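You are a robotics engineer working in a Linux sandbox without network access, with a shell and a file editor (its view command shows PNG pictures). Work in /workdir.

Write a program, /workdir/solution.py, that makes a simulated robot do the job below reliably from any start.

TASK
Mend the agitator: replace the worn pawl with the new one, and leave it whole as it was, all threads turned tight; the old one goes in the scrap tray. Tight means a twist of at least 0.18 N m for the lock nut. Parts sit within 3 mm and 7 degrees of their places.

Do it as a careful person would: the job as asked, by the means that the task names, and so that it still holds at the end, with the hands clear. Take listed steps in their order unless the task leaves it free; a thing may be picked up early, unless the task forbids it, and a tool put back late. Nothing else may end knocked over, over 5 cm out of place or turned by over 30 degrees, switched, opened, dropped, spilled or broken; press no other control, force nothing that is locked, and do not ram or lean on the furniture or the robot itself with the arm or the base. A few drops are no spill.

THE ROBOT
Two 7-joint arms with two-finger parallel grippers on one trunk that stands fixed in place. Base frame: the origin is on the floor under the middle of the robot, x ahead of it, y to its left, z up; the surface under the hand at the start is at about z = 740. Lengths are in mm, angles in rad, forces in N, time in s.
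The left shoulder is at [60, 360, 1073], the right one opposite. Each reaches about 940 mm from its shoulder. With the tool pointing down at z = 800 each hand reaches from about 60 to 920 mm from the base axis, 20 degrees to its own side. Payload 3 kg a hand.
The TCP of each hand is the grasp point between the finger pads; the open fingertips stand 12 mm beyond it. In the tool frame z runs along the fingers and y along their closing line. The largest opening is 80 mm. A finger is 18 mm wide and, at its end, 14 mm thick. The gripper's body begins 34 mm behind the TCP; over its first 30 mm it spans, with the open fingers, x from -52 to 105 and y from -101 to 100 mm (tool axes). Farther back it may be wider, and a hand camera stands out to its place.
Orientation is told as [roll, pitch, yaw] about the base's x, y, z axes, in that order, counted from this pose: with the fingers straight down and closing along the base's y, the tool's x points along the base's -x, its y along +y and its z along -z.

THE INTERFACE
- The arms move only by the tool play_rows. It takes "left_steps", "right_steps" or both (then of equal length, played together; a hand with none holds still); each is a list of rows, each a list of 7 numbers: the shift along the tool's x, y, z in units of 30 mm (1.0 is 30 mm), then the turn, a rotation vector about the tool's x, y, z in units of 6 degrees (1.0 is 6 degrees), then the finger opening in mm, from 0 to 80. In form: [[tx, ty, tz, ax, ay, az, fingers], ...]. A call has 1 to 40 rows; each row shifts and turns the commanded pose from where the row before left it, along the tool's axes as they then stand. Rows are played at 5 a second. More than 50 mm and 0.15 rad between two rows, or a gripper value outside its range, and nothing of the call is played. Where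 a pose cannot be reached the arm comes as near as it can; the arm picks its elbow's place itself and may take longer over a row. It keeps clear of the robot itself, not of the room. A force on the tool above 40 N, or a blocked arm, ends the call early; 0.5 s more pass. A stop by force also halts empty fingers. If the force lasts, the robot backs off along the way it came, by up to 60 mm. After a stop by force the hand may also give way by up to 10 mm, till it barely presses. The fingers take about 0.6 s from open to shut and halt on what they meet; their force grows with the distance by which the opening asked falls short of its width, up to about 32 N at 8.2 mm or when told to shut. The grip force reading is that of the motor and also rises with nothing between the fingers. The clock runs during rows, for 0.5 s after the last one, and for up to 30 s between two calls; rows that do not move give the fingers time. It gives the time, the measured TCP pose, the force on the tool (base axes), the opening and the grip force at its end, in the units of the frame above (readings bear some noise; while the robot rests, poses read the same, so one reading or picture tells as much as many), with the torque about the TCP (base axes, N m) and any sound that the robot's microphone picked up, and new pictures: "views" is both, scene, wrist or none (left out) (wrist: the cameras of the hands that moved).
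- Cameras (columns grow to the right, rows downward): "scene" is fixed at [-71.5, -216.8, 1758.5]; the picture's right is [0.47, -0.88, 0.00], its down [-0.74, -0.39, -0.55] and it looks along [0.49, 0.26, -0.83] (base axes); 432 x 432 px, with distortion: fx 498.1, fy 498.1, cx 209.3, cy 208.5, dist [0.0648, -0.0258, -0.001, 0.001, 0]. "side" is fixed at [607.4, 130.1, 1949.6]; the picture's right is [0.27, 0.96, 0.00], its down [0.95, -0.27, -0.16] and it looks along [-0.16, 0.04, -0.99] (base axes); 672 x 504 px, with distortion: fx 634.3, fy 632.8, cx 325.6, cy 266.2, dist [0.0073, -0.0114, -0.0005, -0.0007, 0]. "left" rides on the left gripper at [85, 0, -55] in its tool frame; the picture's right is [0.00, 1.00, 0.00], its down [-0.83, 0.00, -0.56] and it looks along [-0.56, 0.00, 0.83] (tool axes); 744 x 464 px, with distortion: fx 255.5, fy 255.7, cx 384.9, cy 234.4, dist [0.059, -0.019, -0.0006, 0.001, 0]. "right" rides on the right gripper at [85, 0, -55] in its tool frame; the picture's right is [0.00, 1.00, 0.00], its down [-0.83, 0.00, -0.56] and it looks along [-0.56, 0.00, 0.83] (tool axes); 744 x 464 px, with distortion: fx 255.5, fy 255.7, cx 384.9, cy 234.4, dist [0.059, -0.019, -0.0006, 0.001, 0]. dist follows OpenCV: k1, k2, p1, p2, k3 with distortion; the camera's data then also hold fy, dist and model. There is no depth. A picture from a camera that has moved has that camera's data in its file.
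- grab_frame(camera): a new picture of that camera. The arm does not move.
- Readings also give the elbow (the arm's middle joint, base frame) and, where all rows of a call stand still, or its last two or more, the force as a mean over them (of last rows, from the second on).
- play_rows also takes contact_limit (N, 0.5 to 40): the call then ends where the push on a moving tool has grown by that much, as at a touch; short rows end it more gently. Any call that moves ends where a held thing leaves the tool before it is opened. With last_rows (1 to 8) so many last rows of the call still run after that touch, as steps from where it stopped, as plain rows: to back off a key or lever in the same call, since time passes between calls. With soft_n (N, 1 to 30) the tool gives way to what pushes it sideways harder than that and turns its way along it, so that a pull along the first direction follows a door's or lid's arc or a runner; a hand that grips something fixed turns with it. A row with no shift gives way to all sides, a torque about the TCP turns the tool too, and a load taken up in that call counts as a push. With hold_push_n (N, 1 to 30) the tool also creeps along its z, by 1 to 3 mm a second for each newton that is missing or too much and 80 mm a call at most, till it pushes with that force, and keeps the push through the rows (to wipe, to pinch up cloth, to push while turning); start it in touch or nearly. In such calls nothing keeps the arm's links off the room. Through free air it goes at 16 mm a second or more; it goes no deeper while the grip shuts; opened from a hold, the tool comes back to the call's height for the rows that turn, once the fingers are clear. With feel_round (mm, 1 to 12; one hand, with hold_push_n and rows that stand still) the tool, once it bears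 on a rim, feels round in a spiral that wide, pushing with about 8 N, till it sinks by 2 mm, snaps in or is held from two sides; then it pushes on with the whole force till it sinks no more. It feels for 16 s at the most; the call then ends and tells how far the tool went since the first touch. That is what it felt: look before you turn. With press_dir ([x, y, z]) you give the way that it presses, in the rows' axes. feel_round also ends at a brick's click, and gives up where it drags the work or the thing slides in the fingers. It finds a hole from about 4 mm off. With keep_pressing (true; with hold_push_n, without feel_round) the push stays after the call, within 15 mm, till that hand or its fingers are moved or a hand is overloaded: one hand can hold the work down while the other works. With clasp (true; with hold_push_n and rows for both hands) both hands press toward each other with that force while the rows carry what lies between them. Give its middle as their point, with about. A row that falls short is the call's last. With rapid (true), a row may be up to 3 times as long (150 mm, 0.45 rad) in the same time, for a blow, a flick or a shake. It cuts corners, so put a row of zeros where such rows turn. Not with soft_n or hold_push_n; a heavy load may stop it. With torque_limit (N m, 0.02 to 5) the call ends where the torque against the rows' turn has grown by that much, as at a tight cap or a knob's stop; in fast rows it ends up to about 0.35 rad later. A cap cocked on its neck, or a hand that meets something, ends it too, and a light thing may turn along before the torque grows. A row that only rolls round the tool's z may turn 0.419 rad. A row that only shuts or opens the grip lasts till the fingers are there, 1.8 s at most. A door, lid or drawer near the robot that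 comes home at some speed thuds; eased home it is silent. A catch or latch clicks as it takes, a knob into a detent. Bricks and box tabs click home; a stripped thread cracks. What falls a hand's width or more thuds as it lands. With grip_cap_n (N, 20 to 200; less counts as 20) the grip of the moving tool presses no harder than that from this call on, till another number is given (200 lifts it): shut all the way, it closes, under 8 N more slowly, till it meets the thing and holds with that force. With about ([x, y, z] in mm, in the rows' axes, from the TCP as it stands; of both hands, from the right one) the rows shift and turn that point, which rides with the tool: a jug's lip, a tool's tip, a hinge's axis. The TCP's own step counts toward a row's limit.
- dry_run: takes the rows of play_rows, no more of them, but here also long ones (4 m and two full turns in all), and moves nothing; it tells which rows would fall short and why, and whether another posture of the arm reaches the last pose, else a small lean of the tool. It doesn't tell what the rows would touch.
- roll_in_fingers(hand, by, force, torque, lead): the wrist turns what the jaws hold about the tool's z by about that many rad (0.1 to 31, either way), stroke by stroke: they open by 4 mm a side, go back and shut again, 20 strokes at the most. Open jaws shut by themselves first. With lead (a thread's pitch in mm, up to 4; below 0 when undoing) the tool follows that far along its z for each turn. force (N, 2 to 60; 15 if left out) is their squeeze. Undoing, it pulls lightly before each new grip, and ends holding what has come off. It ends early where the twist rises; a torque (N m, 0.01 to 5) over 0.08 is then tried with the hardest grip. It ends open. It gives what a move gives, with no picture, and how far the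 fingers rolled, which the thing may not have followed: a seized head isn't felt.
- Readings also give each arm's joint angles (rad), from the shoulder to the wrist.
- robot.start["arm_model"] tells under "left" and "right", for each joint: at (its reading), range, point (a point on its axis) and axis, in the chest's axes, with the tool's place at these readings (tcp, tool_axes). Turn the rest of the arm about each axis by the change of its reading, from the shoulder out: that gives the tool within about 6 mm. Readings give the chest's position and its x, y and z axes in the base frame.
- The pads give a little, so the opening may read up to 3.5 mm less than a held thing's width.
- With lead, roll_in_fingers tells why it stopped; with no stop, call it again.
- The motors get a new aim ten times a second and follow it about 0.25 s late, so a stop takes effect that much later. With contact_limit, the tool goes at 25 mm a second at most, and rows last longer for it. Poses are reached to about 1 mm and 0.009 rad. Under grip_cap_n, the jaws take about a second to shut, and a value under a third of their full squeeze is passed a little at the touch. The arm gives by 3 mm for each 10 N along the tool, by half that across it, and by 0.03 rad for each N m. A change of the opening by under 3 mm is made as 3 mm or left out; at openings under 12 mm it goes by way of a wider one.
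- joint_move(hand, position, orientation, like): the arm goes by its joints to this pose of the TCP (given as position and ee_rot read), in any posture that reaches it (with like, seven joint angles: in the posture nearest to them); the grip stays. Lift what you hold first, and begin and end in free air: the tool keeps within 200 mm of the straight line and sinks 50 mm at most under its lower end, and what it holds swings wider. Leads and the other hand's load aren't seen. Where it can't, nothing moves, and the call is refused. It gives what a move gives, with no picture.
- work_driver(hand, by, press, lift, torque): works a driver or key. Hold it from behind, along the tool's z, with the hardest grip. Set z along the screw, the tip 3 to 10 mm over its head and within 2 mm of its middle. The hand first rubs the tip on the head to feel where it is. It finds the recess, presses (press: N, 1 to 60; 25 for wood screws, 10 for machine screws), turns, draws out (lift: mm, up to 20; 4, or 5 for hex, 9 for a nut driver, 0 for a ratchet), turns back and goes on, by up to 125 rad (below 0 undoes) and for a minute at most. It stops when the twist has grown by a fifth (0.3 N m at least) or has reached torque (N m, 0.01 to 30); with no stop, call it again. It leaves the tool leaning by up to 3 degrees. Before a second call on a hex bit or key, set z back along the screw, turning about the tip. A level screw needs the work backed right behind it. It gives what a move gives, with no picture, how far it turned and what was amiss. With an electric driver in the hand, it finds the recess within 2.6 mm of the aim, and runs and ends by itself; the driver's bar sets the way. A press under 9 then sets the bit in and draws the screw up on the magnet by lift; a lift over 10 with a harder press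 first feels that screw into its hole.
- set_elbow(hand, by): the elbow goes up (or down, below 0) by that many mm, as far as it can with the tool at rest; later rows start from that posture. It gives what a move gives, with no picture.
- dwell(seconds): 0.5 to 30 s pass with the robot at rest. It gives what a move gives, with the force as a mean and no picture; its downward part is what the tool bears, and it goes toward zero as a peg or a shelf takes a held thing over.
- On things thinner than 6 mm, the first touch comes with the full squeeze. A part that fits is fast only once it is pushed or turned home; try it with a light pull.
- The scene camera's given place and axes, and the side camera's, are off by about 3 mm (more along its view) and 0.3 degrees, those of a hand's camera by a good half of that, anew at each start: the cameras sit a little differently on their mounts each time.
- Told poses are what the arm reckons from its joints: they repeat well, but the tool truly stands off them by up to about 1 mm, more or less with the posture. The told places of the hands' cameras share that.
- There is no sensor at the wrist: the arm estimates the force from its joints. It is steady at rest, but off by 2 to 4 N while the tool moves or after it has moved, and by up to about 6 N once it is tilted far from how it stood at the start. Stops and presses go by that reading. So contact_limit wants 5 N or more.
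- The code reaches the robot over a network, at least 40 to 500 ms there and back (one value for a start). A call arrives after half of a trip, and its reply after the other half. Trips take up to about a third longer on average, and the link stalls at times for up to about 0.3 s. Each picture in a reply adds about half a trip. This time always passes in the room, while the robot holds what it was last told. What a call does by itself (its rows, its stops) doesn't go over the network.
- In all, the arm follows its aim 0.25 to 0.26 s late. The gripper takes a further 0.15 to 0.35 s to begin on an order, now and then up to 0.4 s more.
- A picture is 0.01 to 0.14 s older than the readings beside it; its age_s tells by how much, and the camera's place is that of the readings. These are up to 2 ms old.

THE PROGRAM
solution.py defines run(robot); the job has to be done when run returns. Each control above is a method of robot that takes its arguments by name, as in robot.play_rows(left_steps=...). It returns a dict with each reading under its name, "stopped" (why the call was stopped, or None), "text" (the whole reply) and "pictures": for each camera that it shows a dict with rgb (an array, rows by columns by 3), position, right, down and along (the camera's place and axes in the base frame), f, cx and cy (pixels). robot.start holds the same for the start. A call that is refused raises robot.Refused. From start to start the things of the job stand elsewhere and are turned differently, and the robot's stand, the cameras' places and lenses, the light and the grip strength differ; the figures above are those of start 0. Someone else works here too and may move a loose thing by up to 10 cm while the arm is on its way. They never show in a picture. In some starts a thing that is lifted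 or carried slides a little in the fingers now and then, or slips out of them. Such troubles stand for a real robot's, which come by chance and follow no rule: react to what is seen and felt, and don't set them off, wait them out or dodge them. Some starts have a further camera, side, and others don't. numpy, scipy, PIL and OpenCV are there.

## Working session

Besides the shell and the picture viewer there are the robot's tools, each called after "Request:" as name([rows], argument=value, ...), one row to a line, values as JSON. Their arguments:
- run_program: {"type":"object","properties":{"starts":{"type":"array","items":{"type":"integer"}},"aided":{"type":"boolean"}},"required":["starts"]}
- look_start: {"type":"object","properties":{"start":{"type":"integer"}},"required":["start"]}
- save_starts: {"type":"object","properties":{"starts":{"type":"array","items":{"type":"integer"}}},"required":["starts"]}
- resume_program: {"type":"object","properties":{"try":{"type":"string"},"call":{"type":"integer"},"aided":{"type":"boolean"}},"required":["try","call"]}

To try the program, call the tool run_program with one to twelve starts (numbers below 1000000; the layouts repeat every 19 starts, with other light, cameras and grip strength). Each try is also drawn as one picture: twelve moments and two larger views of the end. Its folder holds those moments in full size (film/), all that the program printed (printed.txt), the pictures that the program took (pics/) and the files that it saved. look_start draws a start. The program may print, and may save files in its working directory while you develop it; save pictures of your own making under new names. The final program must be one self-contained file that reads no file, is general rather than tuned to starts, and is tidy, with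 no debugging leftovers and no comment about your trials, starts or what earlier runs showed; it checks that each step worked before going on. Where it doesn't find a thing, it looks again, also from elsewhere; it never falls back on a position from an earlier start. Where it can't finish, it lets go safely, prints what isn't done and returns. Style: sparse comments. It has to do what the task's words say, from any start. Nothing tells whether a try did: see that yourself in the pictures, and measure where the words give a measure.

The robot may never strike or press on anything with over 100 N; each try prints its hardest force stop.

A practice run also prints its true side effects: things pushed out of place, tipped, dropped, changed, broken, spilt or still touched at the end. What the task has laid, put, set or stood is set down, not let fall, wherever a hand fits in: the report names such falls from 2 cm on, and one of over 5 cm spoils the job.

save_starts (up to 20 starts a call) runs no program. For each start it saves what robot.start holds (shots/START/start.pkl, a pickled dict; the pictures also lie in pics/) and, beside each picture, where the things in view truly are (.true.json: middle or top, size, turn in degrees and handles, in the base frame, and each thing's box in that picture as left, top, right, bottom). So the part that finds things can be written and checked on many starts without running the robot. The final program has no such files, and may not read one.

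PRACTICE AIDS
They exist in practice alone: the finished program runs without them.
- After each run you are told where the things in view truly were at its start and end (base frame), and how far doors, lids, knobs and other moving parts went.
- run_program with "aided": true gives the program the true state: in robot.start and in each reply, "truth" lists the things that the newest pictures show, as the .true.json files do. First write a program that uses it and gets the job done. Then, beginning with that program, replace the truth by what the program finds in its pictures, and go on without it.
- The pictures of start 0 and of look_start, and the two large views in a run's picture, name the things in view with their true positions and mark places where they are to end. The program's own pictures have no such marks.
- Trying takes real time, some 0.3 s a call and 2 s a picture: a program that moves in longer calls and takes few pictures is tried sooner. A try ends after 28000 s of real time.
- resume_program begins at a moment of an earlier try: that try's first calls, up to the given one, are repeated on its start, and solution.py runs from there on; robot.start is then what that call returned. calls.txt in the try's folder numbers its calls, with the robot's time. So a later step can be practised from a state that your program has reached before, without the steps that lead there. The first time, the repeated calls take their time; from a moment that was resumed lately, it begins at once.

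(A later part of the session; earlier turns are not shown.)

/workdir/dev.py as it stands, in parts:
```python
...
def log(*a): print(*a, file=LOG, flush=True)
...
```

```bash
cd /workdir && cat > force.sh <<'EOF'
#!/bin/sh
f=$(ls -d /workdir/runs/$1_start$2)/log.txt
n=$(grep -n 'passed its limit\|blocked' $f | sed -n "${5:-1}p" | cut -d: -f1)
sed -n "$((n-${3:-5})),$((n+${4:-0}))p" $f | sed 's/; the commanded pose.*//; s/the force on the tool changed by as much as was asked/TOUCH/; s/stops so far[^|]*//; s/  */ /g' | cut -c1-${W:-220}
EOF
chmod +x force.sh; for s in 25 34 30 31:2 32:2 35:2 24; do echo "== $s"; ./force.sh 022 ${s%:*} 5 1 $(echo $s:1 | cut -d: -f2); done
```

```text
== 25
 #243 453s l play [516.4 393.2 762.7] y-21 l-25 w45.9 F[ 2.4 -1.2 1.4] q[ 0.3 0.5 -0.2 2.4 2.1 0.3 -2.3] {'contact_limit': 6} stopped in row 3 (left hand): TOUCH
 #244 454s l play [516.3 393. 763. ] y-21 l-25 w45.9 F[ 1.2 -1.2 0.7] q[ 0.3 0.5 -0.3 2.4 2.1 0.3 -2.4] {'contact_limit': 6} stopped in row 2 (left hand): TOUCH
 #245 456s l play [516.4 393. 763. ] y-21 l-25 w20.7 F[ 1.8 -1.1 0.4] q[ 0.3 0.5 -0.3 2.4 2.1 0.3 -2.4] 
* close_on True [ 3.4 0. 17.4] (0.0cpu)
 #247 458s l play [516.6 394. 794.2] y-21 l-25 w20.7 F[-0.2 -0.2 -1.6] q[ 0.3 0.4 -0.2 2.4 2. 0.2 -2.2] 
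 #248 462s l play [488. 463.9 794.3] y-21 l33 w21.0 F[ 1.1 -1.6 0.6] q[ 0.7 0.7 -0.8 2.2 0.3 1. -0.7] the left forearm leant on something, up to 18 N | | stopped in row 10 (left hand): the arm was blocked
 #249 463s l play [487.9 463.8 794.1] y-21 l33 w21.0 F[ 1.3 -1.3 0.7] q[ 0.7 0.7 -0.8 2.2 0.3 1. -0.7] 
== 34
 #47 80s l play [632.7 449.9 762.7] y178 l-35 w38.3 F[-2.7 0.8 3. ] q[-0.4 0.9 0.4 1.5 -0.4 1.4 -3.1] {'contact_limit': 6} 
 #48 82s l play [632.7 449.9 762.8] y178 l-35 w21.1 F[-3. 0.6 3. ] q[-0.4 0.9 0.4 1.5 -0.4 1.4 -3.1] 
* close_on True [ 5.8 -0. 13.1] (0.0cpu)
TAKEN new pawl ttilt 0 yawerr 0 t=82
 #50 83s l play [631.8 450. 792.5] y178 l-35 w21.1 F[ 0.4 -0.1 0.1] q[-0.4 0.9 0.4 1.5 -0.4 1.4 -3.1] 
 #51 90s l play [582.8 440.7 929.2] y-50 l65 w21.1 F[-3.4 0.2 2.8] q[ 0.5 0.7 -0.5 1.7 -0.5 1.7 -0.7] the left forearm leant on something, up to 30 N | | stopped in row 31 (left hand): the arm was blocked (forearm on som
 #52 91s l play [582.7 440.7 929.2] y-51 l65 w21.1 F[-3.4 0.5 2.6] q[ 0.5 0.7 -0.5 1.7 -0.5 1.7 -0.7] the left forearm leant on something, up to 6 N | 
== 30
 #82 112s l join [ 652.1 382.8 1100.5] y-60 l35 w45.8 F[ 0.4 -1.2 -0.1] q[ 0.1 0.3 -0. 1.5 -0.5 1.7 -0.9] 
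 #84 113s l play [ 652.3 382.8 1078.3] y-60 l35 w45.8 F[ 0.4 -1.7 0.6] q[ 0.1 0.4 -0. 1.6 -0.5 1.6 -0.8] 
 #85 115s l play [652.9 382.1 892.2] y-60 l35 w45.8 F[ 1.8 -1.9 0.1] q[ 0.1 0.6 -0.1 1.7 -0.5 1.3 -0.7] 
 #86 115s l play [652.8 382.1 892.2] y-60 l35 w45.8 F[ 2.4 -1.1 0.6] q[ 0.1 0.6 -0.1 1.7 -0.5 1.3 -0.7] {'views': 'wrist'} 
 pic 21 
 #87 117s l play [646. 394.1 854. ] y-60 l35 w45.8 F[ 1. -3.9 0.6] q[ 0.1 0.6 -0.1 1.8 -0.5 1.2 -0.7] the left forearm leant on something, up to 28 N | | stopped in row 3 (left hand): the arm was blocked (forearm on some
 #88 118s l play [645.8 394.2 854. ] y-60 l35 w45.8 F[ 0.9 -4. 0.4] q[ 0.1 0.6 -0.1 1.8 -0.5 1.2 -0.7] the left forearm leant on something, up to 7 N | 
== 31:2
 #728 1273s l play [684. 320. 909.9] y-20 l-0 w80.1 F[ 0.3 -3.2 -2.8] q[ 0.1 0.4 -0. 1.9 0. 0.8 -0.3] 
 #729 1274s l play [684. 320. 909.5] y-20 l-0 w80.1 F[ 0.7 -2.9 -2.6] q[ 0.1 0.4 -0. 1.9 0. 0.8 -0.3] {'views': 'wrist'} 
 truth lock nut [655.0, 331.0, 754.0] -57.0 90
 truth leaflet [808.0, 518.0, 873.0] -106.0 0
 pic 141 
 #730 1276s l play [701.6 316.5 864.8] y-20 l0 w80.1 F[ 0.9 -2.3 -0.3] q[ 0.1 0.6 -0. 1.9 0. 0.7 -0.3] | stopped in row 4 (left hand): the force on the tool passed its limit at 40 N (the readings are from after the stop)
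 #731 1277s l play [701.7 316.5 864.9] y-20 l-0 w80.1 F[ 0.9 -2.7 -0.5] q[ 0.1 0.5 -0. 1.9 0. 0.7 -0.3] 
== 32:2
* track lock nut table [876.4 442.3 755.2] yaw 130 tilt 90 ERR [4.4 0.3 1.2] 147 ttilt 90
* search DONE True ['lock nut'] t=1183.7 (0.1cpu)
 #704 1191s l play [846.7 418.2 908.5] y-140 l20 w79.8 F[-0.3 0.4 0.4] q[-0.2 0.8 0.2 1.3 -0.6 0.8 -2.2] 
 #705 1192s l play [846.5 417.4 908.6] y-140 l20 w79.8 F[-0.9 -0.2 0.5] q[-0.2 0.8 0.2 1.3 -0.6 0.8 -2.2] {'views': 'wrist'} 
 pic 136 
 #706 1194s l play [817.6 393.2 813.4] y-140 l20 w79.8 F[ 2. -0.4 2.2] q[-0.2 0.9 0.2 1.5 -0.6 0.6 -2. ] the left forearm leant on something, up to 23 N | | stopped in row 4 (left hand): the arm was blocked (forearm on s
 #707 1195s l play [817.6 393.1 813.3] y-140 l20 w79.8 F[ 2. -0.3 2.2] q[-0.2 0.9 0.2 1.5 -0.6 0.6 -2. ] the left forearm leant on something, up to 7 N | 
== 35:2
 #778 1391s l play [535.4 491.4 788.2] y-48 l50 w53.8 F[-0.1 1.6 1.2] q[-0. 0.7 -0.1 2. -0.6 1.2 -0.4] {'views': 'wrist'} 
 truth leaflet [759.0, 605.0, 873.0] -107.0 0
 pic 141 
* measure pics [140, 141] match 0.91 lock nut table [530.4 497.2 748.5] yaw 42 tilt 180 ERR [0.4 0.2 0.5] 11 ttilt 180 (0.0cpu)
* inspect True left yaw -48 lean 50 lock nut table [530.4 497.2 748.5] yaw 42 tilt 180 ERR [0.4 0.2 0.5] 11 ttilt 180 (0.2cpu)
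 #779 1393s l play [536.4 491.1 773.9] y-48 l50 w53.8 F[1.8 1.4 1.2] q[-0. 0.7 -0.1 2. -0.7 1.2 -0.4] | stopped in row 2 (left hand): the force on the tool passed its limit at 40 N (the readings are from after the stop)
 #780 1394s l play [536.4 491. 773.9] y-48 l50 w53.8 F[1.8 1.5 1. ] q[-0. 0.7 -0.1 2. -0.7 1.2 -0.4] 
== 24
 #638 1146s r play [ 749. -119.2 1098.3] y0 l0 w80.0 F[ 1.3 0.3 -1.1] q[ 0.1 0.6 0.4 1.1 -0.2 1.4 0.4] hardest press of base, trunk or arm so far: 38 N
 #639 1149s r join [ 379.7 -520.4 1150.1] y-0 l-0 w80.0 F[ 0.9 0. -1. ] q[-0.4 -0.6 -0. 2.5 -0. 1.3 -0.5] hardest press of base, trunk or arm so far: 38 N
 #641 1154s l play [807.8 306.7 908.1] y-170 l20 w80.0 F[-0.1 -1. -0.5] q[-0.2 0.7 0.3 1.6 -0.5 0.5 -2.6] hardest press of base, trunk or arm so far: 38 N
 #642 1156s l play [807.7 306.9 908. ] y-170 l20 w80.0 F[-0.7 -0.8 -1.1] q[-0.2 0.7 0.3 1.6 -0.5 0.5 -2.6] {'views': 'wrist'} hardest press of base, trunk or arm so far: 38 N
 pic 131 
 #643 1157s l play [769.2 300.6 809.3] y-170 l20 w80.0 F[-0.1 -1.2 -0.1] q[-0.1 0.8 0.2 1.8 -0.6 0.3 -2.4] the left forearm leant on something, up to 21 N | hardest press of base, trunk or arm so far: 38 N | | stopped in
 #644 1158s l play [768.4 300.3 809.2] y-170 l20 w80.0 F[ 0. -1.4 0. ] q[-0.1 0.8 0.2 1.8 -0.6 0.3 -2.4] the left forearm leant on something, up to 7 N | hardest press of base, trunk or arm so far: 38 N | 
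```

```bash
cd /workdir && wc -l src/*.py && cat src/a_head.py src/b_view.py
```

```text
  116 src/a_head.py
  181 src/b_view.py
  197 src/c_part.py
   69 src/d_kin.py
  196 src/e_arm.py
  258 src/f_hands.py
  520 src/g_job.py
 1537 total
"""Replace the worn pawl of a washing machine agitator.

Cap, lock nut, auger and retainer are taken off and parked, the pawls are swapped and
the stack is built up again. Lengths are in mm and angles in degrees, in the base frame.
"""
import copy
from contextlib import suppress
from dataclasses import dataclass

import cv2
import numpy as np
from scipy import ndimage
from scipy.spatial.transform import Rotation

UP = np.array([0.0, 0.0, 1.0])
TOOL_DOWN = np.diag([-1.0, 1.0, -1.0])
CAMERA = np.array([85.0, 0.0, -55.0])
# The outline of an open finger's pad as the hand's camera sees it, in the tool frame.
PAD = np.array([[9.1, 48.6, 9.1], [9.1, 38.5, 9.0], [-0.5, 41.5, 13.5], [-0.3, 41.5, 11.9], [-3.3, 40.0, 12.0],
                [-7.3, 40.0, 10.2], [-7.6, 40.0, 5.9], [-8.0, 41.5, 3.9], [-11.2, 41.5, 2.8], [-9.3, 40.4, -5.2],
                [-9.6, 48.7, -5.2], [7.1, 48.5, -5.2], [9.1, 49.0, -5.7], [9.1, 49.5, 7.4]])

TABLE = 740.0
TRAY_FLOOR = TABLE + 4
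SHAFT_TOP = TABLE + 213
TALLEST = TABLE + 270
HIGH = TABLE + 360
PAWL_CIRCLE = 26.0
PLATE = 112.0


class Failed(Exception):
    """A step could not be done."""


class Unreachable(Failed):
    """A hand can't get to a pose."""


class Misplaced(Failed):
    """A part that was let go is not where it belongs."""


class Dropped(Failed):
    """A held part has left the fingers."""

    def __init__(self, arm, part):
        super().__init__(f"the {part.name} slipped out of the fingers")
        self.arm, self.part = arm, part


def turn(axis, degrees):
    return Rotation.from_euler(axis, degrees, degrees=True).as_matrix()


def hand_pose(yaw=0.0, lean=0.0):
    """Tool axes; a positive lean lifts the camera's side, a negative one lowers it."""
    return turn("z", yaw) @ turn("y", lean) @ TOOL_DOWN


def yaw_of(axes):
    return float(np.degrees(np.arctan2(-axes[0, 1], axes[1, 1])))


def lean_of(axes):
    return float(np.degrees(np.arctan2(axes[2, 0], -axes[2, 2])))


def heading(yaw):
    return turn("z", yaw)[:, 0]


def bearing(vector):
    return float(np.degrees(np.arctan2(vector[1], vector[0])))


def wrap(degrees, period=360.0):
    return (degrees + period / 2) % period - period / 2


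def at(point, z):
    return np.array([point[0], point[1], z], float)


def norm(vector):
    return float(np.linalg.norm(vector))


def apart(a, b):
    """Distance as seen from above."""
    return norm(np.subtract(a[:2], b[:2]))


def angle_between(a, b):
    return float(np.degrees(Rotation.from_matrix(a.T @ b).magnitude()))


def rings(*profile, count=32):
    """Points of a round body, from pairs of radius and height."""
    angles = np.linspace(0, 2 * np.pi, count, endpoint=False)
    return np.concatenate([np.c_[r * np.cos(angles), r * np.sin(angles), np.full(count, z)] for r, z in profile])


def box(xs, ys, zs):
    return np.array([[x, y, z] for x in xs for y in ys for z in zs], float)


def hand_points(opening):
    """Points on the fingers, palm, camera and wrist, in the tool frame."""
    half, across = opening / 2, np.linspace(-101, 101, 9)
    return np.concatenate([
        box((-9, 9), (-half - 14, -half, half, half + 14), (12, -5)), box((-10, 10), (-half - 28, half + 28), (-20,)),
        box((-19, 19), across, (-34,)), box((-30, 30), across, (-64, -100)), box((-52,), (-18, 18), (-44, -80)),
        box((78, 93), (-20, 20), (-49,)), box((50, 110), (-20, 20), (-72,)),
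        rings((52, -105), (52, -160), (55, -230), count=8)])


class View:
    """A picture with its camera. Colours are taken relative to the table top."""

    def __init__(self, picture, origin=None, table_colour=None):
        self.origin = np.array(picture["position"] if origin is None else origin, float)
        self.axes = np.array([picture["right"], picture["down"], picture["along"]], float)
        self.focal = np.array([picture["f"], picture.get("fy", picture["f"])], float)
        self.middle = np.array([picture["cx"], picture["cy"]], float)
        self.distortion = np.array(picture.get("dist", np.zeros(5)), float)
        rgb = cv2.GaussianBlur(picture["rgb"].astype(np.float32), (0, 0), 0.8) + 2
        self.hidden = np.zeros(rgb.shape[:2], np.uint8)
        self.table_colour = self.usual_colour(rgb) if table_colour is None else table_colour
        rgb /= self.table_colour
        total = rgb.sum(axis=2)
        red, blue = (rgb[..., 0] - rgb[..., 1]) / total, (rgb[..., 2] - rgb[..., 1]) / total
        tint = cv2.GaussianBlur(red, (0, 0), 1.0), cv2.GaussianBlur(blue, (0, 0), 1.0)
        self.table = (np.abs(tint[0]) < 0.03) & (np.abs(tint[1]) < 0.03) & (tint[0] + tint[1] < 0.035)
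        level = np.median(total[self.table] if self.table.any() else total)
        shade, warmth = np.log(level / total), 3 * (rgb[..., 0] - rgb[..., 2]) / level
        grey = np.minimum((tint[0] + tint[1]) / 0.08, 2.0 - np.abs(tint[0] - tint[1]) / 0.05).clip(0, 1)
        self.paints = {
            "blue": np.minimum((blue - red) / 0.27, blue / 0.15).clip(0, 1.2),
            "orange": np.minimum(warmth / 0.7, (0.06 - blue - 0.3 * red) / 0.04).clip(0, 1.2),
            "red": (np.minimum(red, red + blue) / 0.35).clip(0, 1.2),
            "brown": np.minimum((red - blue) / 0.13, np.minimum((0.27 - red) / 0.07, (0.4 - warmth) / 0.1)).clip(0, 1),
            "black": grey * (0.6 + 3 * shade).clip(0, 1),
            "white": grey * (1.4 - 3 * shade).clip(0, 1),
            "dark": shade,
            "light": -shade,
        }

    def usual_colour(self, rgb):
        grid = np.stack(np.meshgrid(np.arange(300.0, 850, 10), np.arange(-400.0, 600, 10), TABLE), -1)
        pixels = self.project(grid.reshape(-1, 3))
        column, row = pixels[self.shows(pixels)].round().astype(int).T
        colours = rgb[row, column]
        return np.median(colours / colours.sum(axis=1, keepdims=True), axis=0)

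    def project(self, points):
        local = (np.asarray(points, float) - self.origin) @ self.axes.T
        depth = np.maximum(local[..., 2], 1.0)
        x, y = local[..., 0] / depth, local[..., 1] / depth
        k1, k2, p1, p2, k3 = self.distortion
        r = np.minimum(x * x + y * y, 3.5)
        gain = 1 + r * (k1 + r * (k2 + r * k3))
        cross = 2 * np.clip(x * y, -2, 2)
        bent = [x * gain + p1 * cross + p2 * (r + 2 * np.minimum(x * x, r)),
                y * gain + p2 * cross + p1 * (r + 2 * np.minimum(y * y, r))]
        return np.stack(bent, axis=-1) * self.focal + self.middle

    def on_level(self, pixel, z):
        """Where the ray through a pixel meets a level plane; None if it never does."""
        flat = ((np.asarray(pixel, float) - self.middle) / self.focal).reshape(1, 1, 2)
        ray = np.r_[cv2.undistortPoints(flat, np.eye(3), self.distortion).ravel(), 1.0] @ self.axes
        if ray[2] > -0.05 or self.origin[2] <= z:
            return None
        return self.origin + ray * (z - self.origin[2]) / ray[2]

    def shows(self, pixels, border=2):
        height, width = self.hidden.shape
        column, row = np.moveaxis(pixels, -1, 0)
        inside = (column >= border) & (column < width - 1 - border) & (row >= border) & (row < height - 1 - border)
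        return inside & (self.hidden[np.where(inside, row, 0).astype(int), np.where(inside, column, 0).astype(int)] == 0)

    def silhouette(self, points):
        return cv2.convexHull(self.project(points).clip(-3000, 3000).astype(np.float32))

    def hide(self, points):
        cv2.fillConvexPoly(self.hidden, self.silhouette(points).round().astype(np.int32), 1)

    def sample(self, paint, pixels):
        return ndimage.map_coordinates(self.paints[paint], [pixels[..., 1], pixels[..., 0]], order=1, mode="nearest")

    def blobs(self, paint):
        """Convex outlines of the solid patches of a paint."""
        mask = ((self.paints[paint] > 0.45) & (self.hidden == 0)).astype(np.uint8)
        if paint in ("black", "white", "brown"):
            mask = cv2.morphologyEx(mask, cv2.MORPH_OPEN, np.ones((3, 3), np.uint8))
        hulls = []
        for contour in cv2.findContours(mask, cv2.RETR_LIST, cv2.CHAIN_APPROX_SIMPLE)[0]:
            area = -cv2.contourArea(contour, oriented=True)
            corners = (contour + [[-0.5, -0.5], [0.5, -0.5], [0.5, 0.5], [-0.5, 0.5]]).astype(np.float32)
            hull = cv2.convexHull(corners.reshape(-1, 1, 2))
            if area > max(12, 0.5 * cv2.contourArea(hull)):
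                hulls.append(hull)
        return hulls

    def table_share(self, pixels):
        column, row = pixels[self.shows(pixels)].astype(int).T
        return self.table[row, column].sum() / len(pixels)

    def table_around(self, outline):
        blend, normals = outline_samples(outline.reshape(-1, 2), True)
        return self.table_share(blend @ outline.reshape(-1, 2) + 6 * normals)


def centroid(outline):
    moments = cv2.moments(outline)
    return np.array([moments["m10"], moments["m01"]]) / max(moments["m00"], 1e-9)


def overlap(a, b):
    common = cv2.intersectConvexConvex(a, b)[0]
    return common / max(cv2.contourArea(a) + cv2.contourArea(b) - common, 1e-9)


def outline_samples(pixels, convex):
    """Weights that blend the pixels into samples along their outline, and outward normals."""
    ring = np.arange(len(pixels))
    if convex:
        ring = cv2.convexHull(pixels.astype(np.float32), returnPoints=False).ravel()
    if cv2.contourArea(pixels[ring].astype(np.float32), oriented=True) < 0:
        ring = ring[::-1]
    edges = pixels[np.roll(ring, -1)] - pixels[ring]
    lengths = np.linalg.norm(edges, axis=1) + 1e-9
    ends = np.cumsum(lengths)
    count = int(np.clip(ends[-1] / 1.5, 24, 160))
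    along = (np.arange(count) + 0.5) * ends[-1] / count
    edge = np.searchsorted(ends, along)
    share = (ends[edge] - along) / lengths[edge]
    blend = np.zeros((count, len(pixels)))
    blend[np.arange(count), ring[edge]] = share
    blend[np.arange(count), np.roll(ring, -1)[edge]] += 1 - share
    return blend, edges[edge, ::-1] * [1, -1] / lengths[edge, None]


def fit_outline(views, model, doubt, reach=8.0, convex=True):
    """Fit a model's outline to the edges in the views.

    model maps small changes of pose to pairs of paint and points; doubt is the expected size of
    each change. Gives the changes and the share of the visible outline that lies on an edge, in
    the view where that is least.
    """
    doubt = np.array(doubt, float)
    change = np.zeros(len(doubt))
    for span in (reach, 0.6 * reach, 2.5, 2.0):
        steps = np.arange(-span - 2, span + 2.1, 0.5)
        bodies = model(change)
        nudged = [model(change + step) for step in 0.01 * np.eye(len(doubt))]
        gaps, slopes, owners, visible = [], [], [], np.zeros(len(views))
        for number, view in enumerate(views):
            for i, (paint, points) in enumerate(bodies):
                blend, normals = outline_samples(view.project(points).clip(-3000, 3000), convex)
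                pixels = view.project(blend @ points)
                profile = view.sample(paint, pixels[:, None] + steps[:, None] * normals[:, None])
                drop = profile[:, :-6] - profile[:, 6:]
                peak = 1 + (drop * (1 - 0.3 * (steps[3:-3] / span) ** 2))[:, 1:-1].argmax(axis=1)
                before, top, after = (drop[np.arange(len(peak)), peak + k] for k in (-1, 0, 1))
                gap = steps[3 + peak] + (0.25 * (after - before) / np.maximum(2 * top - before - after, 1e-6)).clip(-0.5, 0.5)
                slope = np.stack([((view.project(blend @ other[i][1]) - pixels) * normals).sum(axis=1) / 0.01
                                  for other in nudged], axis=1)
                shown = view.shows(pixels + 3 * normals) & view.shows(pixels - 3 * normals)
                used = shown & (top > 0.15)
                visible[number] += shown.sum()
                gaps.append(gap[used])
                slopes.append(slope[used])
                owners += [number] * used.sum()
        gaps, slopes = np.concatenate(gaps), np.concatenate(slopes)
        step, rest = np.zeros(len(doubt)), gaps
        for scale in np.geomspace(span, 0.35 * span, 6):
            weighted = slopes.T * 0.2 / (1 + (rest / scale) ** 2) ** 2
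            step = np.linalg.solve(weighted @ slopes + np.diag(doubt ** -2), weighted @ gaps - change / doubt ** 2)
            rest = gaps - slopes @ step
        change = change + step
    hits = np.bincount(np.array(owners, int), np.abs(rest) < 1.5, len(views))
    return change, float((hits / np.maximum(visible, 12)).min())


def best_shift(views, bodies, radius):
    """The level shift that lays the bodies' outlines best on edges, by trying them all."""
    steps = np.linspace(-radius, radius, 19)
    shifts = box(steps, steps, (0,))
    score = -1e-3 * np.linalg.norm(shifts, axis=1) / radius
    for view in views:
        for paint, points in bodies:
            blend, normals = outline_samples(view.project(points).clip(-3000, 3000), True)
            pixels = view.project(shifts[:, None] + blend @ points)
            drop = view.sample(paint, pixels - 3 * normals) - view.sample(paint, pixels + 3 * normals)
            score += (drop.clip(-0.5, 0.5) * view.shows(pixels)).mean(axis=1)
    return shifts[score.argmax()]
```

```bash
cd /workdir && cat src/c_part.py src/d_kin.py src/e_arm.py
```

```text
class Part:
    """A loose thing: its shape about its middle, where it is and how it lies.

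    level is the height of its middle when fitted, perch how much higher it sits when merely laid on.
    neck and waist are height and width of where it is held when upright and when toppled.
    place is "seat", "table", "hand", "tray" or "lost"; doubt is how far off the centre may be.
    tumbled says that it may lie any way up, examined that this has been checked from close by.
    """

    def __init__(self, name, paint, points, level=0.0, perch=0.0, neck=(0, None), waist=(0, None), tilts=(90, 180)):
        self.name, self.paint, self.points = name, paint, points
        self.level, self.perch, self.neck, self.waist = TABLE + level, perch, neck, waist
        self.round_body = len(points) > 30
        self.rests = [np.eye(3)] + [turn("y", tilt) @ turn("z", spin) for tilt in tilts
                                    for spin in ((0,) if self.round_body or tilt == 180 else (0, 90, 180, 270))]
        self.place, self.centre, self.yaw, self.rest, self.doubt = "seat", None, 0.0, self.rests[0], np.inf
        self.tumbled = self.examined = False
        self.seat, self.misses = None, []

    def __eq__(self, other):
        return self.name == other.name

    @property
    def axes(self):
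        return turn("z", self.yaw) @ self.rest

    @property
    def upright(self):
        return self.rest[2, 2] > 0.99

    @property
    def lying(self):
        return abs(self.rest[2, 2]) < 0.99

    @property
    def has_yaw(self):
        return self.lying or not self.round_body

    @property
    def half_height(self):
        return float(-(self.points @ self.rest[2]).min())

    @property
    def top(self):
        return at(self.centre, self.body()[:, 2].max())

    @property
    def radius(self):
        return float(np.linalg.norm((self.points @ self.rest.T)[:, :2], axis=1).max())

    def body(self, shift=(0.0, 0.0, 0.0), twist=0.0):
        return self.centre + shift + self.points @ (turn("z", twist) @ self.axes).T

    def posed(self, centre, yaw, rest):
        other = copy.copy(self)
        other.place, other.centre, other.yaw, other.rest = "table", centre, yaw, rest
        return other

    def lay(self, spot, axes, level=TABLE):
        """Take the pose into which the part sinks when it is let go with these axes."""
        if self.round_body:
            axes = axes @ turn("z", bearing(-axes[2]))
        self.rest = max(self.rests, key=lambda rest: rest[2] @ axes[2])
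        self.yaw = bearing(axes @ self.rest[0])
        self.place, self.centre = "table", at(spot, level + self.half_height)

    def lose(self):
        self.place, self.tumbled, self.examined = "lost", True, False

    def ruled_out(self, point):
        return sum(apart(point, miss) < 25 for miss in self.misses) > 1

    def sightings(self, view, level=TABLE):
        """Copies of the part in the poses that would explain a patch of the picture, the best first."""
        found = []
        for outline in view.blobs(self.paint):
            if level == TABLE and view.table_around(outline) < 0.35:
                continue
            for rest in self.rests if self.tumbled else self.rests[:1]:
                points = self.points @ rest.T
                height = level - points[:, 2].min()
                middle = view.on_level(centroid(outline), height)
                if middle is None or not 0.3 < cv2.contourArea(view.silhouette(middle + points)) / cv2.contourArea(outline) < 3:
                    continue
                trials = []
                for yaw in [self.yaw] if self.round_body and abs(rest[2, 2]) > 0.99 else range(0, 360, 10):
                    turned = points @ turn("z", yaw).T
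                    seen = view.on_level(centroid(view.silhouette(middle + turned)), height)
                    if seen is not None:
                        trial = self.posed(2 * middle - seen, yaw, rest)
                        trials.append((overlap(outline, view.silhouette(trial.centre + turned)) + self.likeness(trial), trial))
                found += sorted(trials, key=lambda trial: -trial[0])[:1]
        return [trial for match, trial in sorted(found, key=lambda trial: -trial[0]) if match > 0.72]

    def likeness(self, other):
        """A small bonus that settles for the known way up where outlines can't tell."""
        return 0.015 * (self.axes[:, 2] @ other.axes[:, 2] - 1)

    def track(self, view, others, farthest):
        """Take the part's place from a picture, where that knows better."""
        taken = [other for other in others if other.paint == self.paint]
        found = []
        for seen in self.sightings(view):
            distance = norm(seen.centre - view.origin)
            seen.doubt = 0.02 * distance + 0.15 * seen.radius
            if (distance < farthest and view.shows(view.project(seen.body()), 6).all() and not self.ruled_out(seen.centre)
                    and all(apart(seen.centre, other.centre) > other.radius for other in taken)):
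                found.append(seen)
        if self.place != "lost":
            same = [seen for seen in found if apart(seen.centre, self.centre) < seen.doubt + self.doubt]
            if same:
                found = same if same[0].doubt < self.doubt else []
            elif view.table_share(view.project(self.centre + 0.6 * self.points @ self.axes.T)) > 0.3:
                found = [seen for seen in found if apart(seen.centre, self.centre) < 160]
            else:
                found = []
        if found:
            self.adopt(found[0])
            self.examined = False

    def adopt(self, other):
        self.place, self.centre, self.yaw, self.rest, self.doubt = "table", other.centre, other.yaw, other.rest, other.doubt


class Room:
    """The free table top and what stands in the hands' way."""

    CELL = 10.0
    CORNER = np.array([0.0, -900.0])
    AGITATOR = ((110, 30), (90, 55), (70, 80), (52, 100), (40, 128), (20, SHAFT_TOP - TABLE))

    def __init__(self, parts):
        self.parts = parts
        self.axis = None
        index = np.stack(np.meshgrid(np.arange(130), np.arange(200), indexing="ij"), axis=-1)
        self.cells = np.dstack([self.CORNER + self.CELL * index, np.full(index.shape[:2], TABLE)])
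        self.bare = np.zeros(index.shape[:2], bool)
        self.explained = np.zeros_like(self.bare)
        self.from_edge = self.from_tall = np.full(self.bare.shape, 1e3)
        self.wall = np.inf

    def distances(self, point):
        return np.linalg.norm(self.cells[..., :2] - point[:2], axis=-1)

    def standing(self, skip=()):
        return [part for part in self.parts if part.place in ("seat", "table") and part.centre is not None and part not in skip]

    def on_plate(self, part):
        return np.abs(part.body() - self.axis)[:, :2].max(axis=1).min() < PLATE + 4

    def mark(self, view):
        """Note the bare table that a picture shows; what is never seen bare counts as tall."""
        pixels = view.project(self.cells)
        shown = view.shows(pixels)
        column, row = pixels[shown].round().astype(int).T
        self.bare[shown] |= view.table[row, column]
        for centre, radius in [(self.axis, 150)] + [(part.centre, part.radius) for part in self.standing()]:
            self.explained |= self.distances(centre) < radius + 25
        clear = ndimage.binary_opening(self.bare | self.explained, iterations=2)
        patches = ndimage.label(ndimage.binary_closing(clear, iterations=2))[0]
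        clear = patches == patches.flat[self.distances(self.axis).argmin()]
        self.from_edge = self.CELL * ndimage.distance_transform_edt(clear)
        self.wall = np.percentile(self.cells[clear][:, 1], 99) - 60
        near_edge = np.percentile(np.nonzero(clear)[0], 1) + 3
        clear[:int(near_edge)] = True
        self.from_tall = self.CELL * (ndimage.distance_transform_edt(clear) - ndimage.distance_transform_edt(~clear))

    def obstacles(self, points, skip=(), agitator=True):
        """For each thing on the table, the points' level distances from it and its height."""
        index = (points[..., :2] - self.CORNER) / self.CELL
        yield ndimage.map_coordinates(self.from_tall, np.moveaxis(index, -1, 0), order=1, mode="nearest"), TALLEST
        columns = [(part.centre, part.radius, part.top[2]) for part in self.standing(skip) if agitator or part.place != "seat"]
        if agitator and self.axis is not None:
            columns += [(self.axis, radius, TABLE + height) for radius, height in self.AGITATOR]
        for centre, radius, top in columns:
            yield np.linalg.norm(points[..., :2] - centre[:2], axis=-1) - radius, top

    def clearance(self, points, skip=(), agitator=True):
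        """The least gap between the points and the things on the table or the wall at its end."""
        gaps = [np.maximum(distance, points[:, 2] - top) for distance, top in self.obstacles(points, skip, agitator)]
        return float(np.min(gaps + [self.wall - points[:, 1]]))

    def safe_height(self, points, margin=15.0):
        heights = [np.where(distance < margin, top, TABLE + margin) for distance, top in self.obstacles(points)]
        return np.max(heights, axis=0) + margin

    def free_spots(self, part, near):
        """Spots with room for the part, the roomy ones close to a point first."""
        edge = self.from_edge - part.radius
        plate = np.abs(self.cells - self.axis)[..., :2].max(axis=-1) - PLATE - 10
        gap = np.min([plate] + [self.distances(other.centre) - other.radius for other in self.standing([part])], axis=0) - part.radius
        cost = 0.5 * self.distances(near) - np.minimum(gap, 70) - np.minimum(edge, 100)
        cost[(edge < 35) | (gap < 30) | (self.distances(self.axis) > 520)] = np.inf
        cost, cells = cost[::3, ::3].ravel(), self.cells[::3, ::3].reshape(-1, 3)
        return [cells[i] for i in np.argsort(cost) if np.isfinite(cost[i])]


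class Kinematics:
    """The arm's chain, used to choose postures and to judge reach."""

    def __init__(self, start, side):
        model = start["arm_model"][side]
        chest = np.array(start["chest axes"], float).T
        origin = np.array(start["chest position"], float)
        self.zero = np.array(model["at"], float)
        self.low, self.high = np.array(model["range"], float).T
        self.points = np.array(model["point"], float) @ chest.T + origin
        self.axes = np.array(model["axis"], float) @ chest.T
        self.axes /= np.linalg.norm(self.axes, axis=1)[:, None]
        self.tcp = chest @ model["tcp"] + origin
        self.tool = chest @ np.array(model["tool_axes"], float).T
        self.shoulder = self.points[0]
        self.solved = {}

    def forward(self, q):
        turns = Rotation.from_rotvec(self.axes * (q - self.zero)[:, None]).as_matrix()
        rot, shift = np.eye(3), np.zeros(3)
        points, axes = np.empty((7, 3)), np.empty((7, 3))
        for i in range(7):
            points[i], axes[i] = rot @ self.points[i] + shift, rot @ self.axes[i]
            shift = shift + rot @ (self.points[i] - turns[i] @ self.points[i])
            rot = rot @ turns[i]
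        return rot @ self.tcp + shift, rot @ self.tool, points, axes

    def descend(self, q, position, axes):
        for _ in range(60):
            tcp, tool, points, joint_axes = self.forward(q)
            error = np.r_[(position - tcp) / 400, Rotation.from_matrix(axes @ tool.T).as_rotvec()]
            if norm(error) < 1e-3:
                return q
            jacobian = np.c_[np.cross(joint_axes, tcp - points) / 400, joint_axes].T
            step = jacobian.T @ np.linalg.solve(jacobian @ jacobian.T + 2e-3 * np.eye(6), error)
            q = np.clip(q + step / max(1.0, np.abs(step).max() / 0.4), self.low, self.high)
        return None

    def ease(self, q):
        """How far a posture is from joint limits and from the stretched arm, in rad."""
        return float(min((q - self.low).min(), (self.high - q).min(), q[3] - 0.47))

    def solve(self, position, axes):
        """An elbow-up posture for the pose and its ease; (None, -1) if there is none."""
        key = tuple(np.r_[position / 4, 30 * axes.ravel()].round())
        if key not in self.solved:
            self.solved[key] = self.best_posture(position, axes)
        return self.solved[key]

    def best_posture(self, position, axes):
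        best, best_score = None, -np.inf
        swing = np.sign(self.axes[0, 2])
        way = swing * np.radians(bearing(position - self.shoulder))
        roll = (way - swing * np.radians(yaw_of(axes)) - self.low[6] + 0.25) % (2 * np.pi) + self.low[6] - 0.25
        for spread in (0.0, -0.5, 0.5):
            seed = [way - spread, 0.3, spread, 1.9, 0.0, 0.9, roll]
            q = self.descend(np.clip(seed, self.low, self.high), position, axes)
            if q is not None:
                score = min(self.ease(q), 0.4) - 0.1 * abs(q[2]) - 0.05 * abs(q[4])
                if score > best_score:
                    best, best_score = q, score
        return (None, -1.0) if best is None else (best, self.ease(best))

    def forearm(self, q):
        """Points along the underside of the forearm."""
        points = self.forward(q)[2]
        return np.linspace(points[3], points[5], 12) - 55 * UP


class Arm:
    """Moves one hand in the base frame and keeps track of its commanded pose and its load."""

    def __init__(self, robot, side):
        self.robot, self.side, self.sign = robot, side, 1 if side == "left" else -1
        self.chain = Kinematics(robot.start, side)
        self.home = np.array([380.0, 520.0 * self.sign, 1150.0])
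        self.opening, self.sounds, self.barred = 80.0, "", []
        self.load = self.load_offset = self.load_axes = self.load_width = None
        self.mount, self.table_colour, self.calibrated = CAMERA.copy(), None, False
        self.read(robot.start)
        self.resync()
        self.first_view = self.view()

    def read(self, reply):
        self.reply = reply
        self.position = np.array(reply[f"{self.side}_position"], float)
        self.axes = Rotation.from_euler("xyz", reply[f"{self.side}_ee_rot"]).as_matrix() @ TOOL_DOWN
        self.width = reply[f"{self.side}_gripper_width"]
        self.sounds += "".join(line for line in reply["text"].splitlines() if line.startswith("heard"))
        if self.load and (self.width < 0.5 * self.load_width or "left the tool" in (reply["stopped"] or "")):
            part, self.load = self.load, None
            part.centre = self.position + self.axes @ self.load_offset
            self.resync()
            raise Dropped(self, part)
        return reply

    def resync(self):
        self.aim, self.aim_axes = self.position.copy(), self.axes.copy()

    def view(self):
        """The picture of the last reply; the open fingers in it tell how the camera is mounted."""
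        view = View(self.reply["pictures"][self.side], self.position + self.axes @ self.mount, self.table_colour)
        self.table_colour = view.table_colour
        if not self.calibrated and self.width > 79.5:
            shift, match = fit_outline([view], lambda change: [
                ("dark", self.position + (PAD * [1, side, 1] - change) @ self.axes.T) for side in (1, -1)],
                (2, 2, 2), reach=12, convex=False)
            if match > 0.7:
                self.mount, self.calibrated = CAMERA + shift, True
                view.origin = self.position + self.axes @ self.mount
        half = self.width / 2
        for side in (1, -1):
            pad = np.r_[box((-10, 10), (half - 1, half + 15), (13,)), box((-10, 10), (half - 1, half + 19), (-6,))]
            link = np.r_[box((-11, 11), (half + 6, half + 19), (-5,)), box((-11, 11), (half + 4, half + 45), (-45,))]
            for points in (pad, link):
                view.hide(self.position + points * [1, side, 1] @ self.axes.T)
        return view

    def look(self):
        self.play([self.still()], views="wrist")
        return self.view()

    def load_points(self):
        return self.load_offset + self.load.points @ self.load_axes.T

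    def points(self, position, axes):
        """Points on the hand and its load at a pose."""
        points = hand_points(self.load_width if self.load else max(self.opening, self.width))
        if self.load:
            inner = [self.load_offset + self.load.points[::2] * [share, share, 1] @ self.load_axes.T for share in (1, 0.5, 0)]
            points = np.concatenate([points, *inner])
        return position + points @ axes.T

    def high_point(self, position, axes):
        """A point high over a position, drawn in toward the shoulder if that is out of reach."""
        for share in np.arange(0, 0.4, 0.04):
            point = at(position + share * (self.chain.shoulder - position), max(HIGH, position[2]))
            if self.chain.solve(point, axes)[1] > 0.12:
                return point
        return at(position, max(HIGH, position[2]))

    def wrist_yaw(self, position, axes):
        """The hand's yaw, counted so that the wrist never has to turn past its end."""
        middle = bearing(position - self.chain.shoulder) - 45 * self.sign
        return middle + wrap(yaw_of(axes) - middle)

    def path(self, start, end, step, spin):
        """Evenly spaced poses along a straight line, without the first."""
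        (here, here_axes), (there, there_axes) = start, end
        yaw = self.wrist_yaw(there, there_axes) - self.wrist_yaw(here, here_axes)
        if angle_between(here_axes, there_axes) < 10:
            yaw = wrap(yaw)
        tilt = Rotation.from_matrix(here_axes.T @ turn("z", -yaw) @ there_axes).as_rotvec()
        count = int(np.ceil(max(1.0, norm(there - here) / step, (abs(yaw) + np.degrees(norm(tilt))) / spin)))
        return [(here + share * (there - here), turn("z", share * yaw) @ here_axes @ Rotation.from_rotvec(share * tilt).as_matrix())
                for share in np.arange(1, count + 1) / count]

    def rows(self, poses):
        rows = []
        for (here, here_axes), (there, there_axes) in zip([(self.aim, self.aim_axes)] + poses, poses):
            twist = Rotation.from_matrix(here_axes.T @ there_axes).as_rotvec(degrees=True)
            rows.append([float(value) for value in (*here_axes.T @ (there - here) / 30, *twist / 6, self.opening)])
        return rows

    def still(self):
        return [0.0] * 6 + [self.opening]

    def play(self, rows, **options):
        return self.read(self.robot.play_rows(**{f"{self.side}_steps": rows}, **options))

    def through(self, corners, step, spin):
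        starts = [(self.aim, self.aim_axes)] + corners
        return [pose for start, end in zip(starts, corners) for pose in self.path(start, end, step, spin)]

    def can_follow(self, corners):
        poses = self.through(corners, 150, 30)
        poses = [poses[round(i)] for i in np.linspace(0, len(poses) - 1, min(len(poses), 40))]
        return "fall short" not in self.robot.dry_run(**{f"{self.side}_steps": self.rows(poses)})["text"]

    def move(self, position, axes=None, step=35.0, via=(), **options):
        """Go in a straight line, or by way of other poses; True if the move ran to its end."""
        axes = self.aim_axes if axes is None else axes
        rows = self.rows(self.through([*via, (position, axes)], step, 8.2))
        for first in range(0, len(rows), 40):
            if self.play(rows[first:first + 40], **options)["stopped"]:
                self.resync()
                return False
        if norm(self.position - position) > 3 or angle_between(self.axes, axes) > 2:
            self.resync()
            return False
        # The aim is not reported, so its estimate is drawn toward the readings.
        drift = Rotation.from_matrix(axes.T @ self.axes).as_rotvec()
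        self.aim = position + 0.5 * (self.position - position)
        self.aim_axes = axes @ Rotation.from_rotvec(0.5 * drift).as_matrix()
        return True

    def go(self, position, axes=None, step=35.0, via=()):
        """A move through free air, which has to arrive."""
        axes = self.aim_axes if axes is None else axes
        if self.move(position, axes, step, via):
            return
        stopped = self.reply["stopped"]
        self.fingers(self.opening)
        if stopped or norm(self.position - position) > 40 or not self.move(position, axes, step):
            self.give_up(position, axes)

    def give_up(self, position, axes):
        self.barred.append((position, axes))
        raise Unreachable(f"the {self.side} hand could not get to {np.round(position)}")

    def is_barred(self, position, axes):
        return any(apart(position, point) < 45 and angle_between(axes, pose) < 14 for point, pose in self.barred)

    def settle(self, position, axes):
        """Arrive precisely; the arm ignores steps under a millimetre, so it retries from above."""
        self.go(position, axes, step=12)
        for _ in range(3):
            if apart(self.position, position) <= 0.5 and angle_between(self.axes, axes) < 0.6:
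                return
            self.go(position + 3 * UP, axes)
            self.go(position, axes)

    def lower(self, target, axes, step=3.0):
        """Go down to a touch a little past the target; gives the height left over it."""
        for _ in range(3):
            before = self.position[2]
            arrived = self.move(target - 4 * UP, axes, step=step, contact_limit=6)
            if arrived or self.position[2] < target[2] + 1.5 or before - self.position[2] < 1.0:
                break
        return float(self.position[2] - target[2])

    def swing(self, position, axes):
        """Go by the joints, into a good posture for the pose; False if there is no such way."""
        posture, _ = self.chain.solve(position, axes)
        if posture is None:
            return False
        angles = Rotation.from_matrix(axes @ TOOL_DOWN).as_euler("xyz")
        try:
            self.read(self.robot.joint_move(hand=self.side, position=position.tolist(), orientation=angles.tolist(),
                                            like=posture.tolist()))
        except self.robot.Refused:
            return False
        self.resync()
        return True

    def fingers(self, opening):
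        self.opening = float(opening)
        if opening > 0:
            self.load = None
        self.play([self.still()] * 2)

    def press_down(self, newtons, rows=5, **options):
        self.play([self.still()] * rows, hold_push_n=newtons, press_dir=(self.aim_axes.T @ -UP).tolist(), **options)
        self.resync()
        return self.reply["stopped"] or ""

    def roll(self, **options):
        """Turn the nut stroke by stroke; gives why that stopped."""
        self.load = None
        self.read(self.robot.roll_in_fingers(hand=self.side, **options))
        self.resync()
        self.opening = float(np.clip(self.width, 0, 80))
        return self.reply["stopped"] or ""
```

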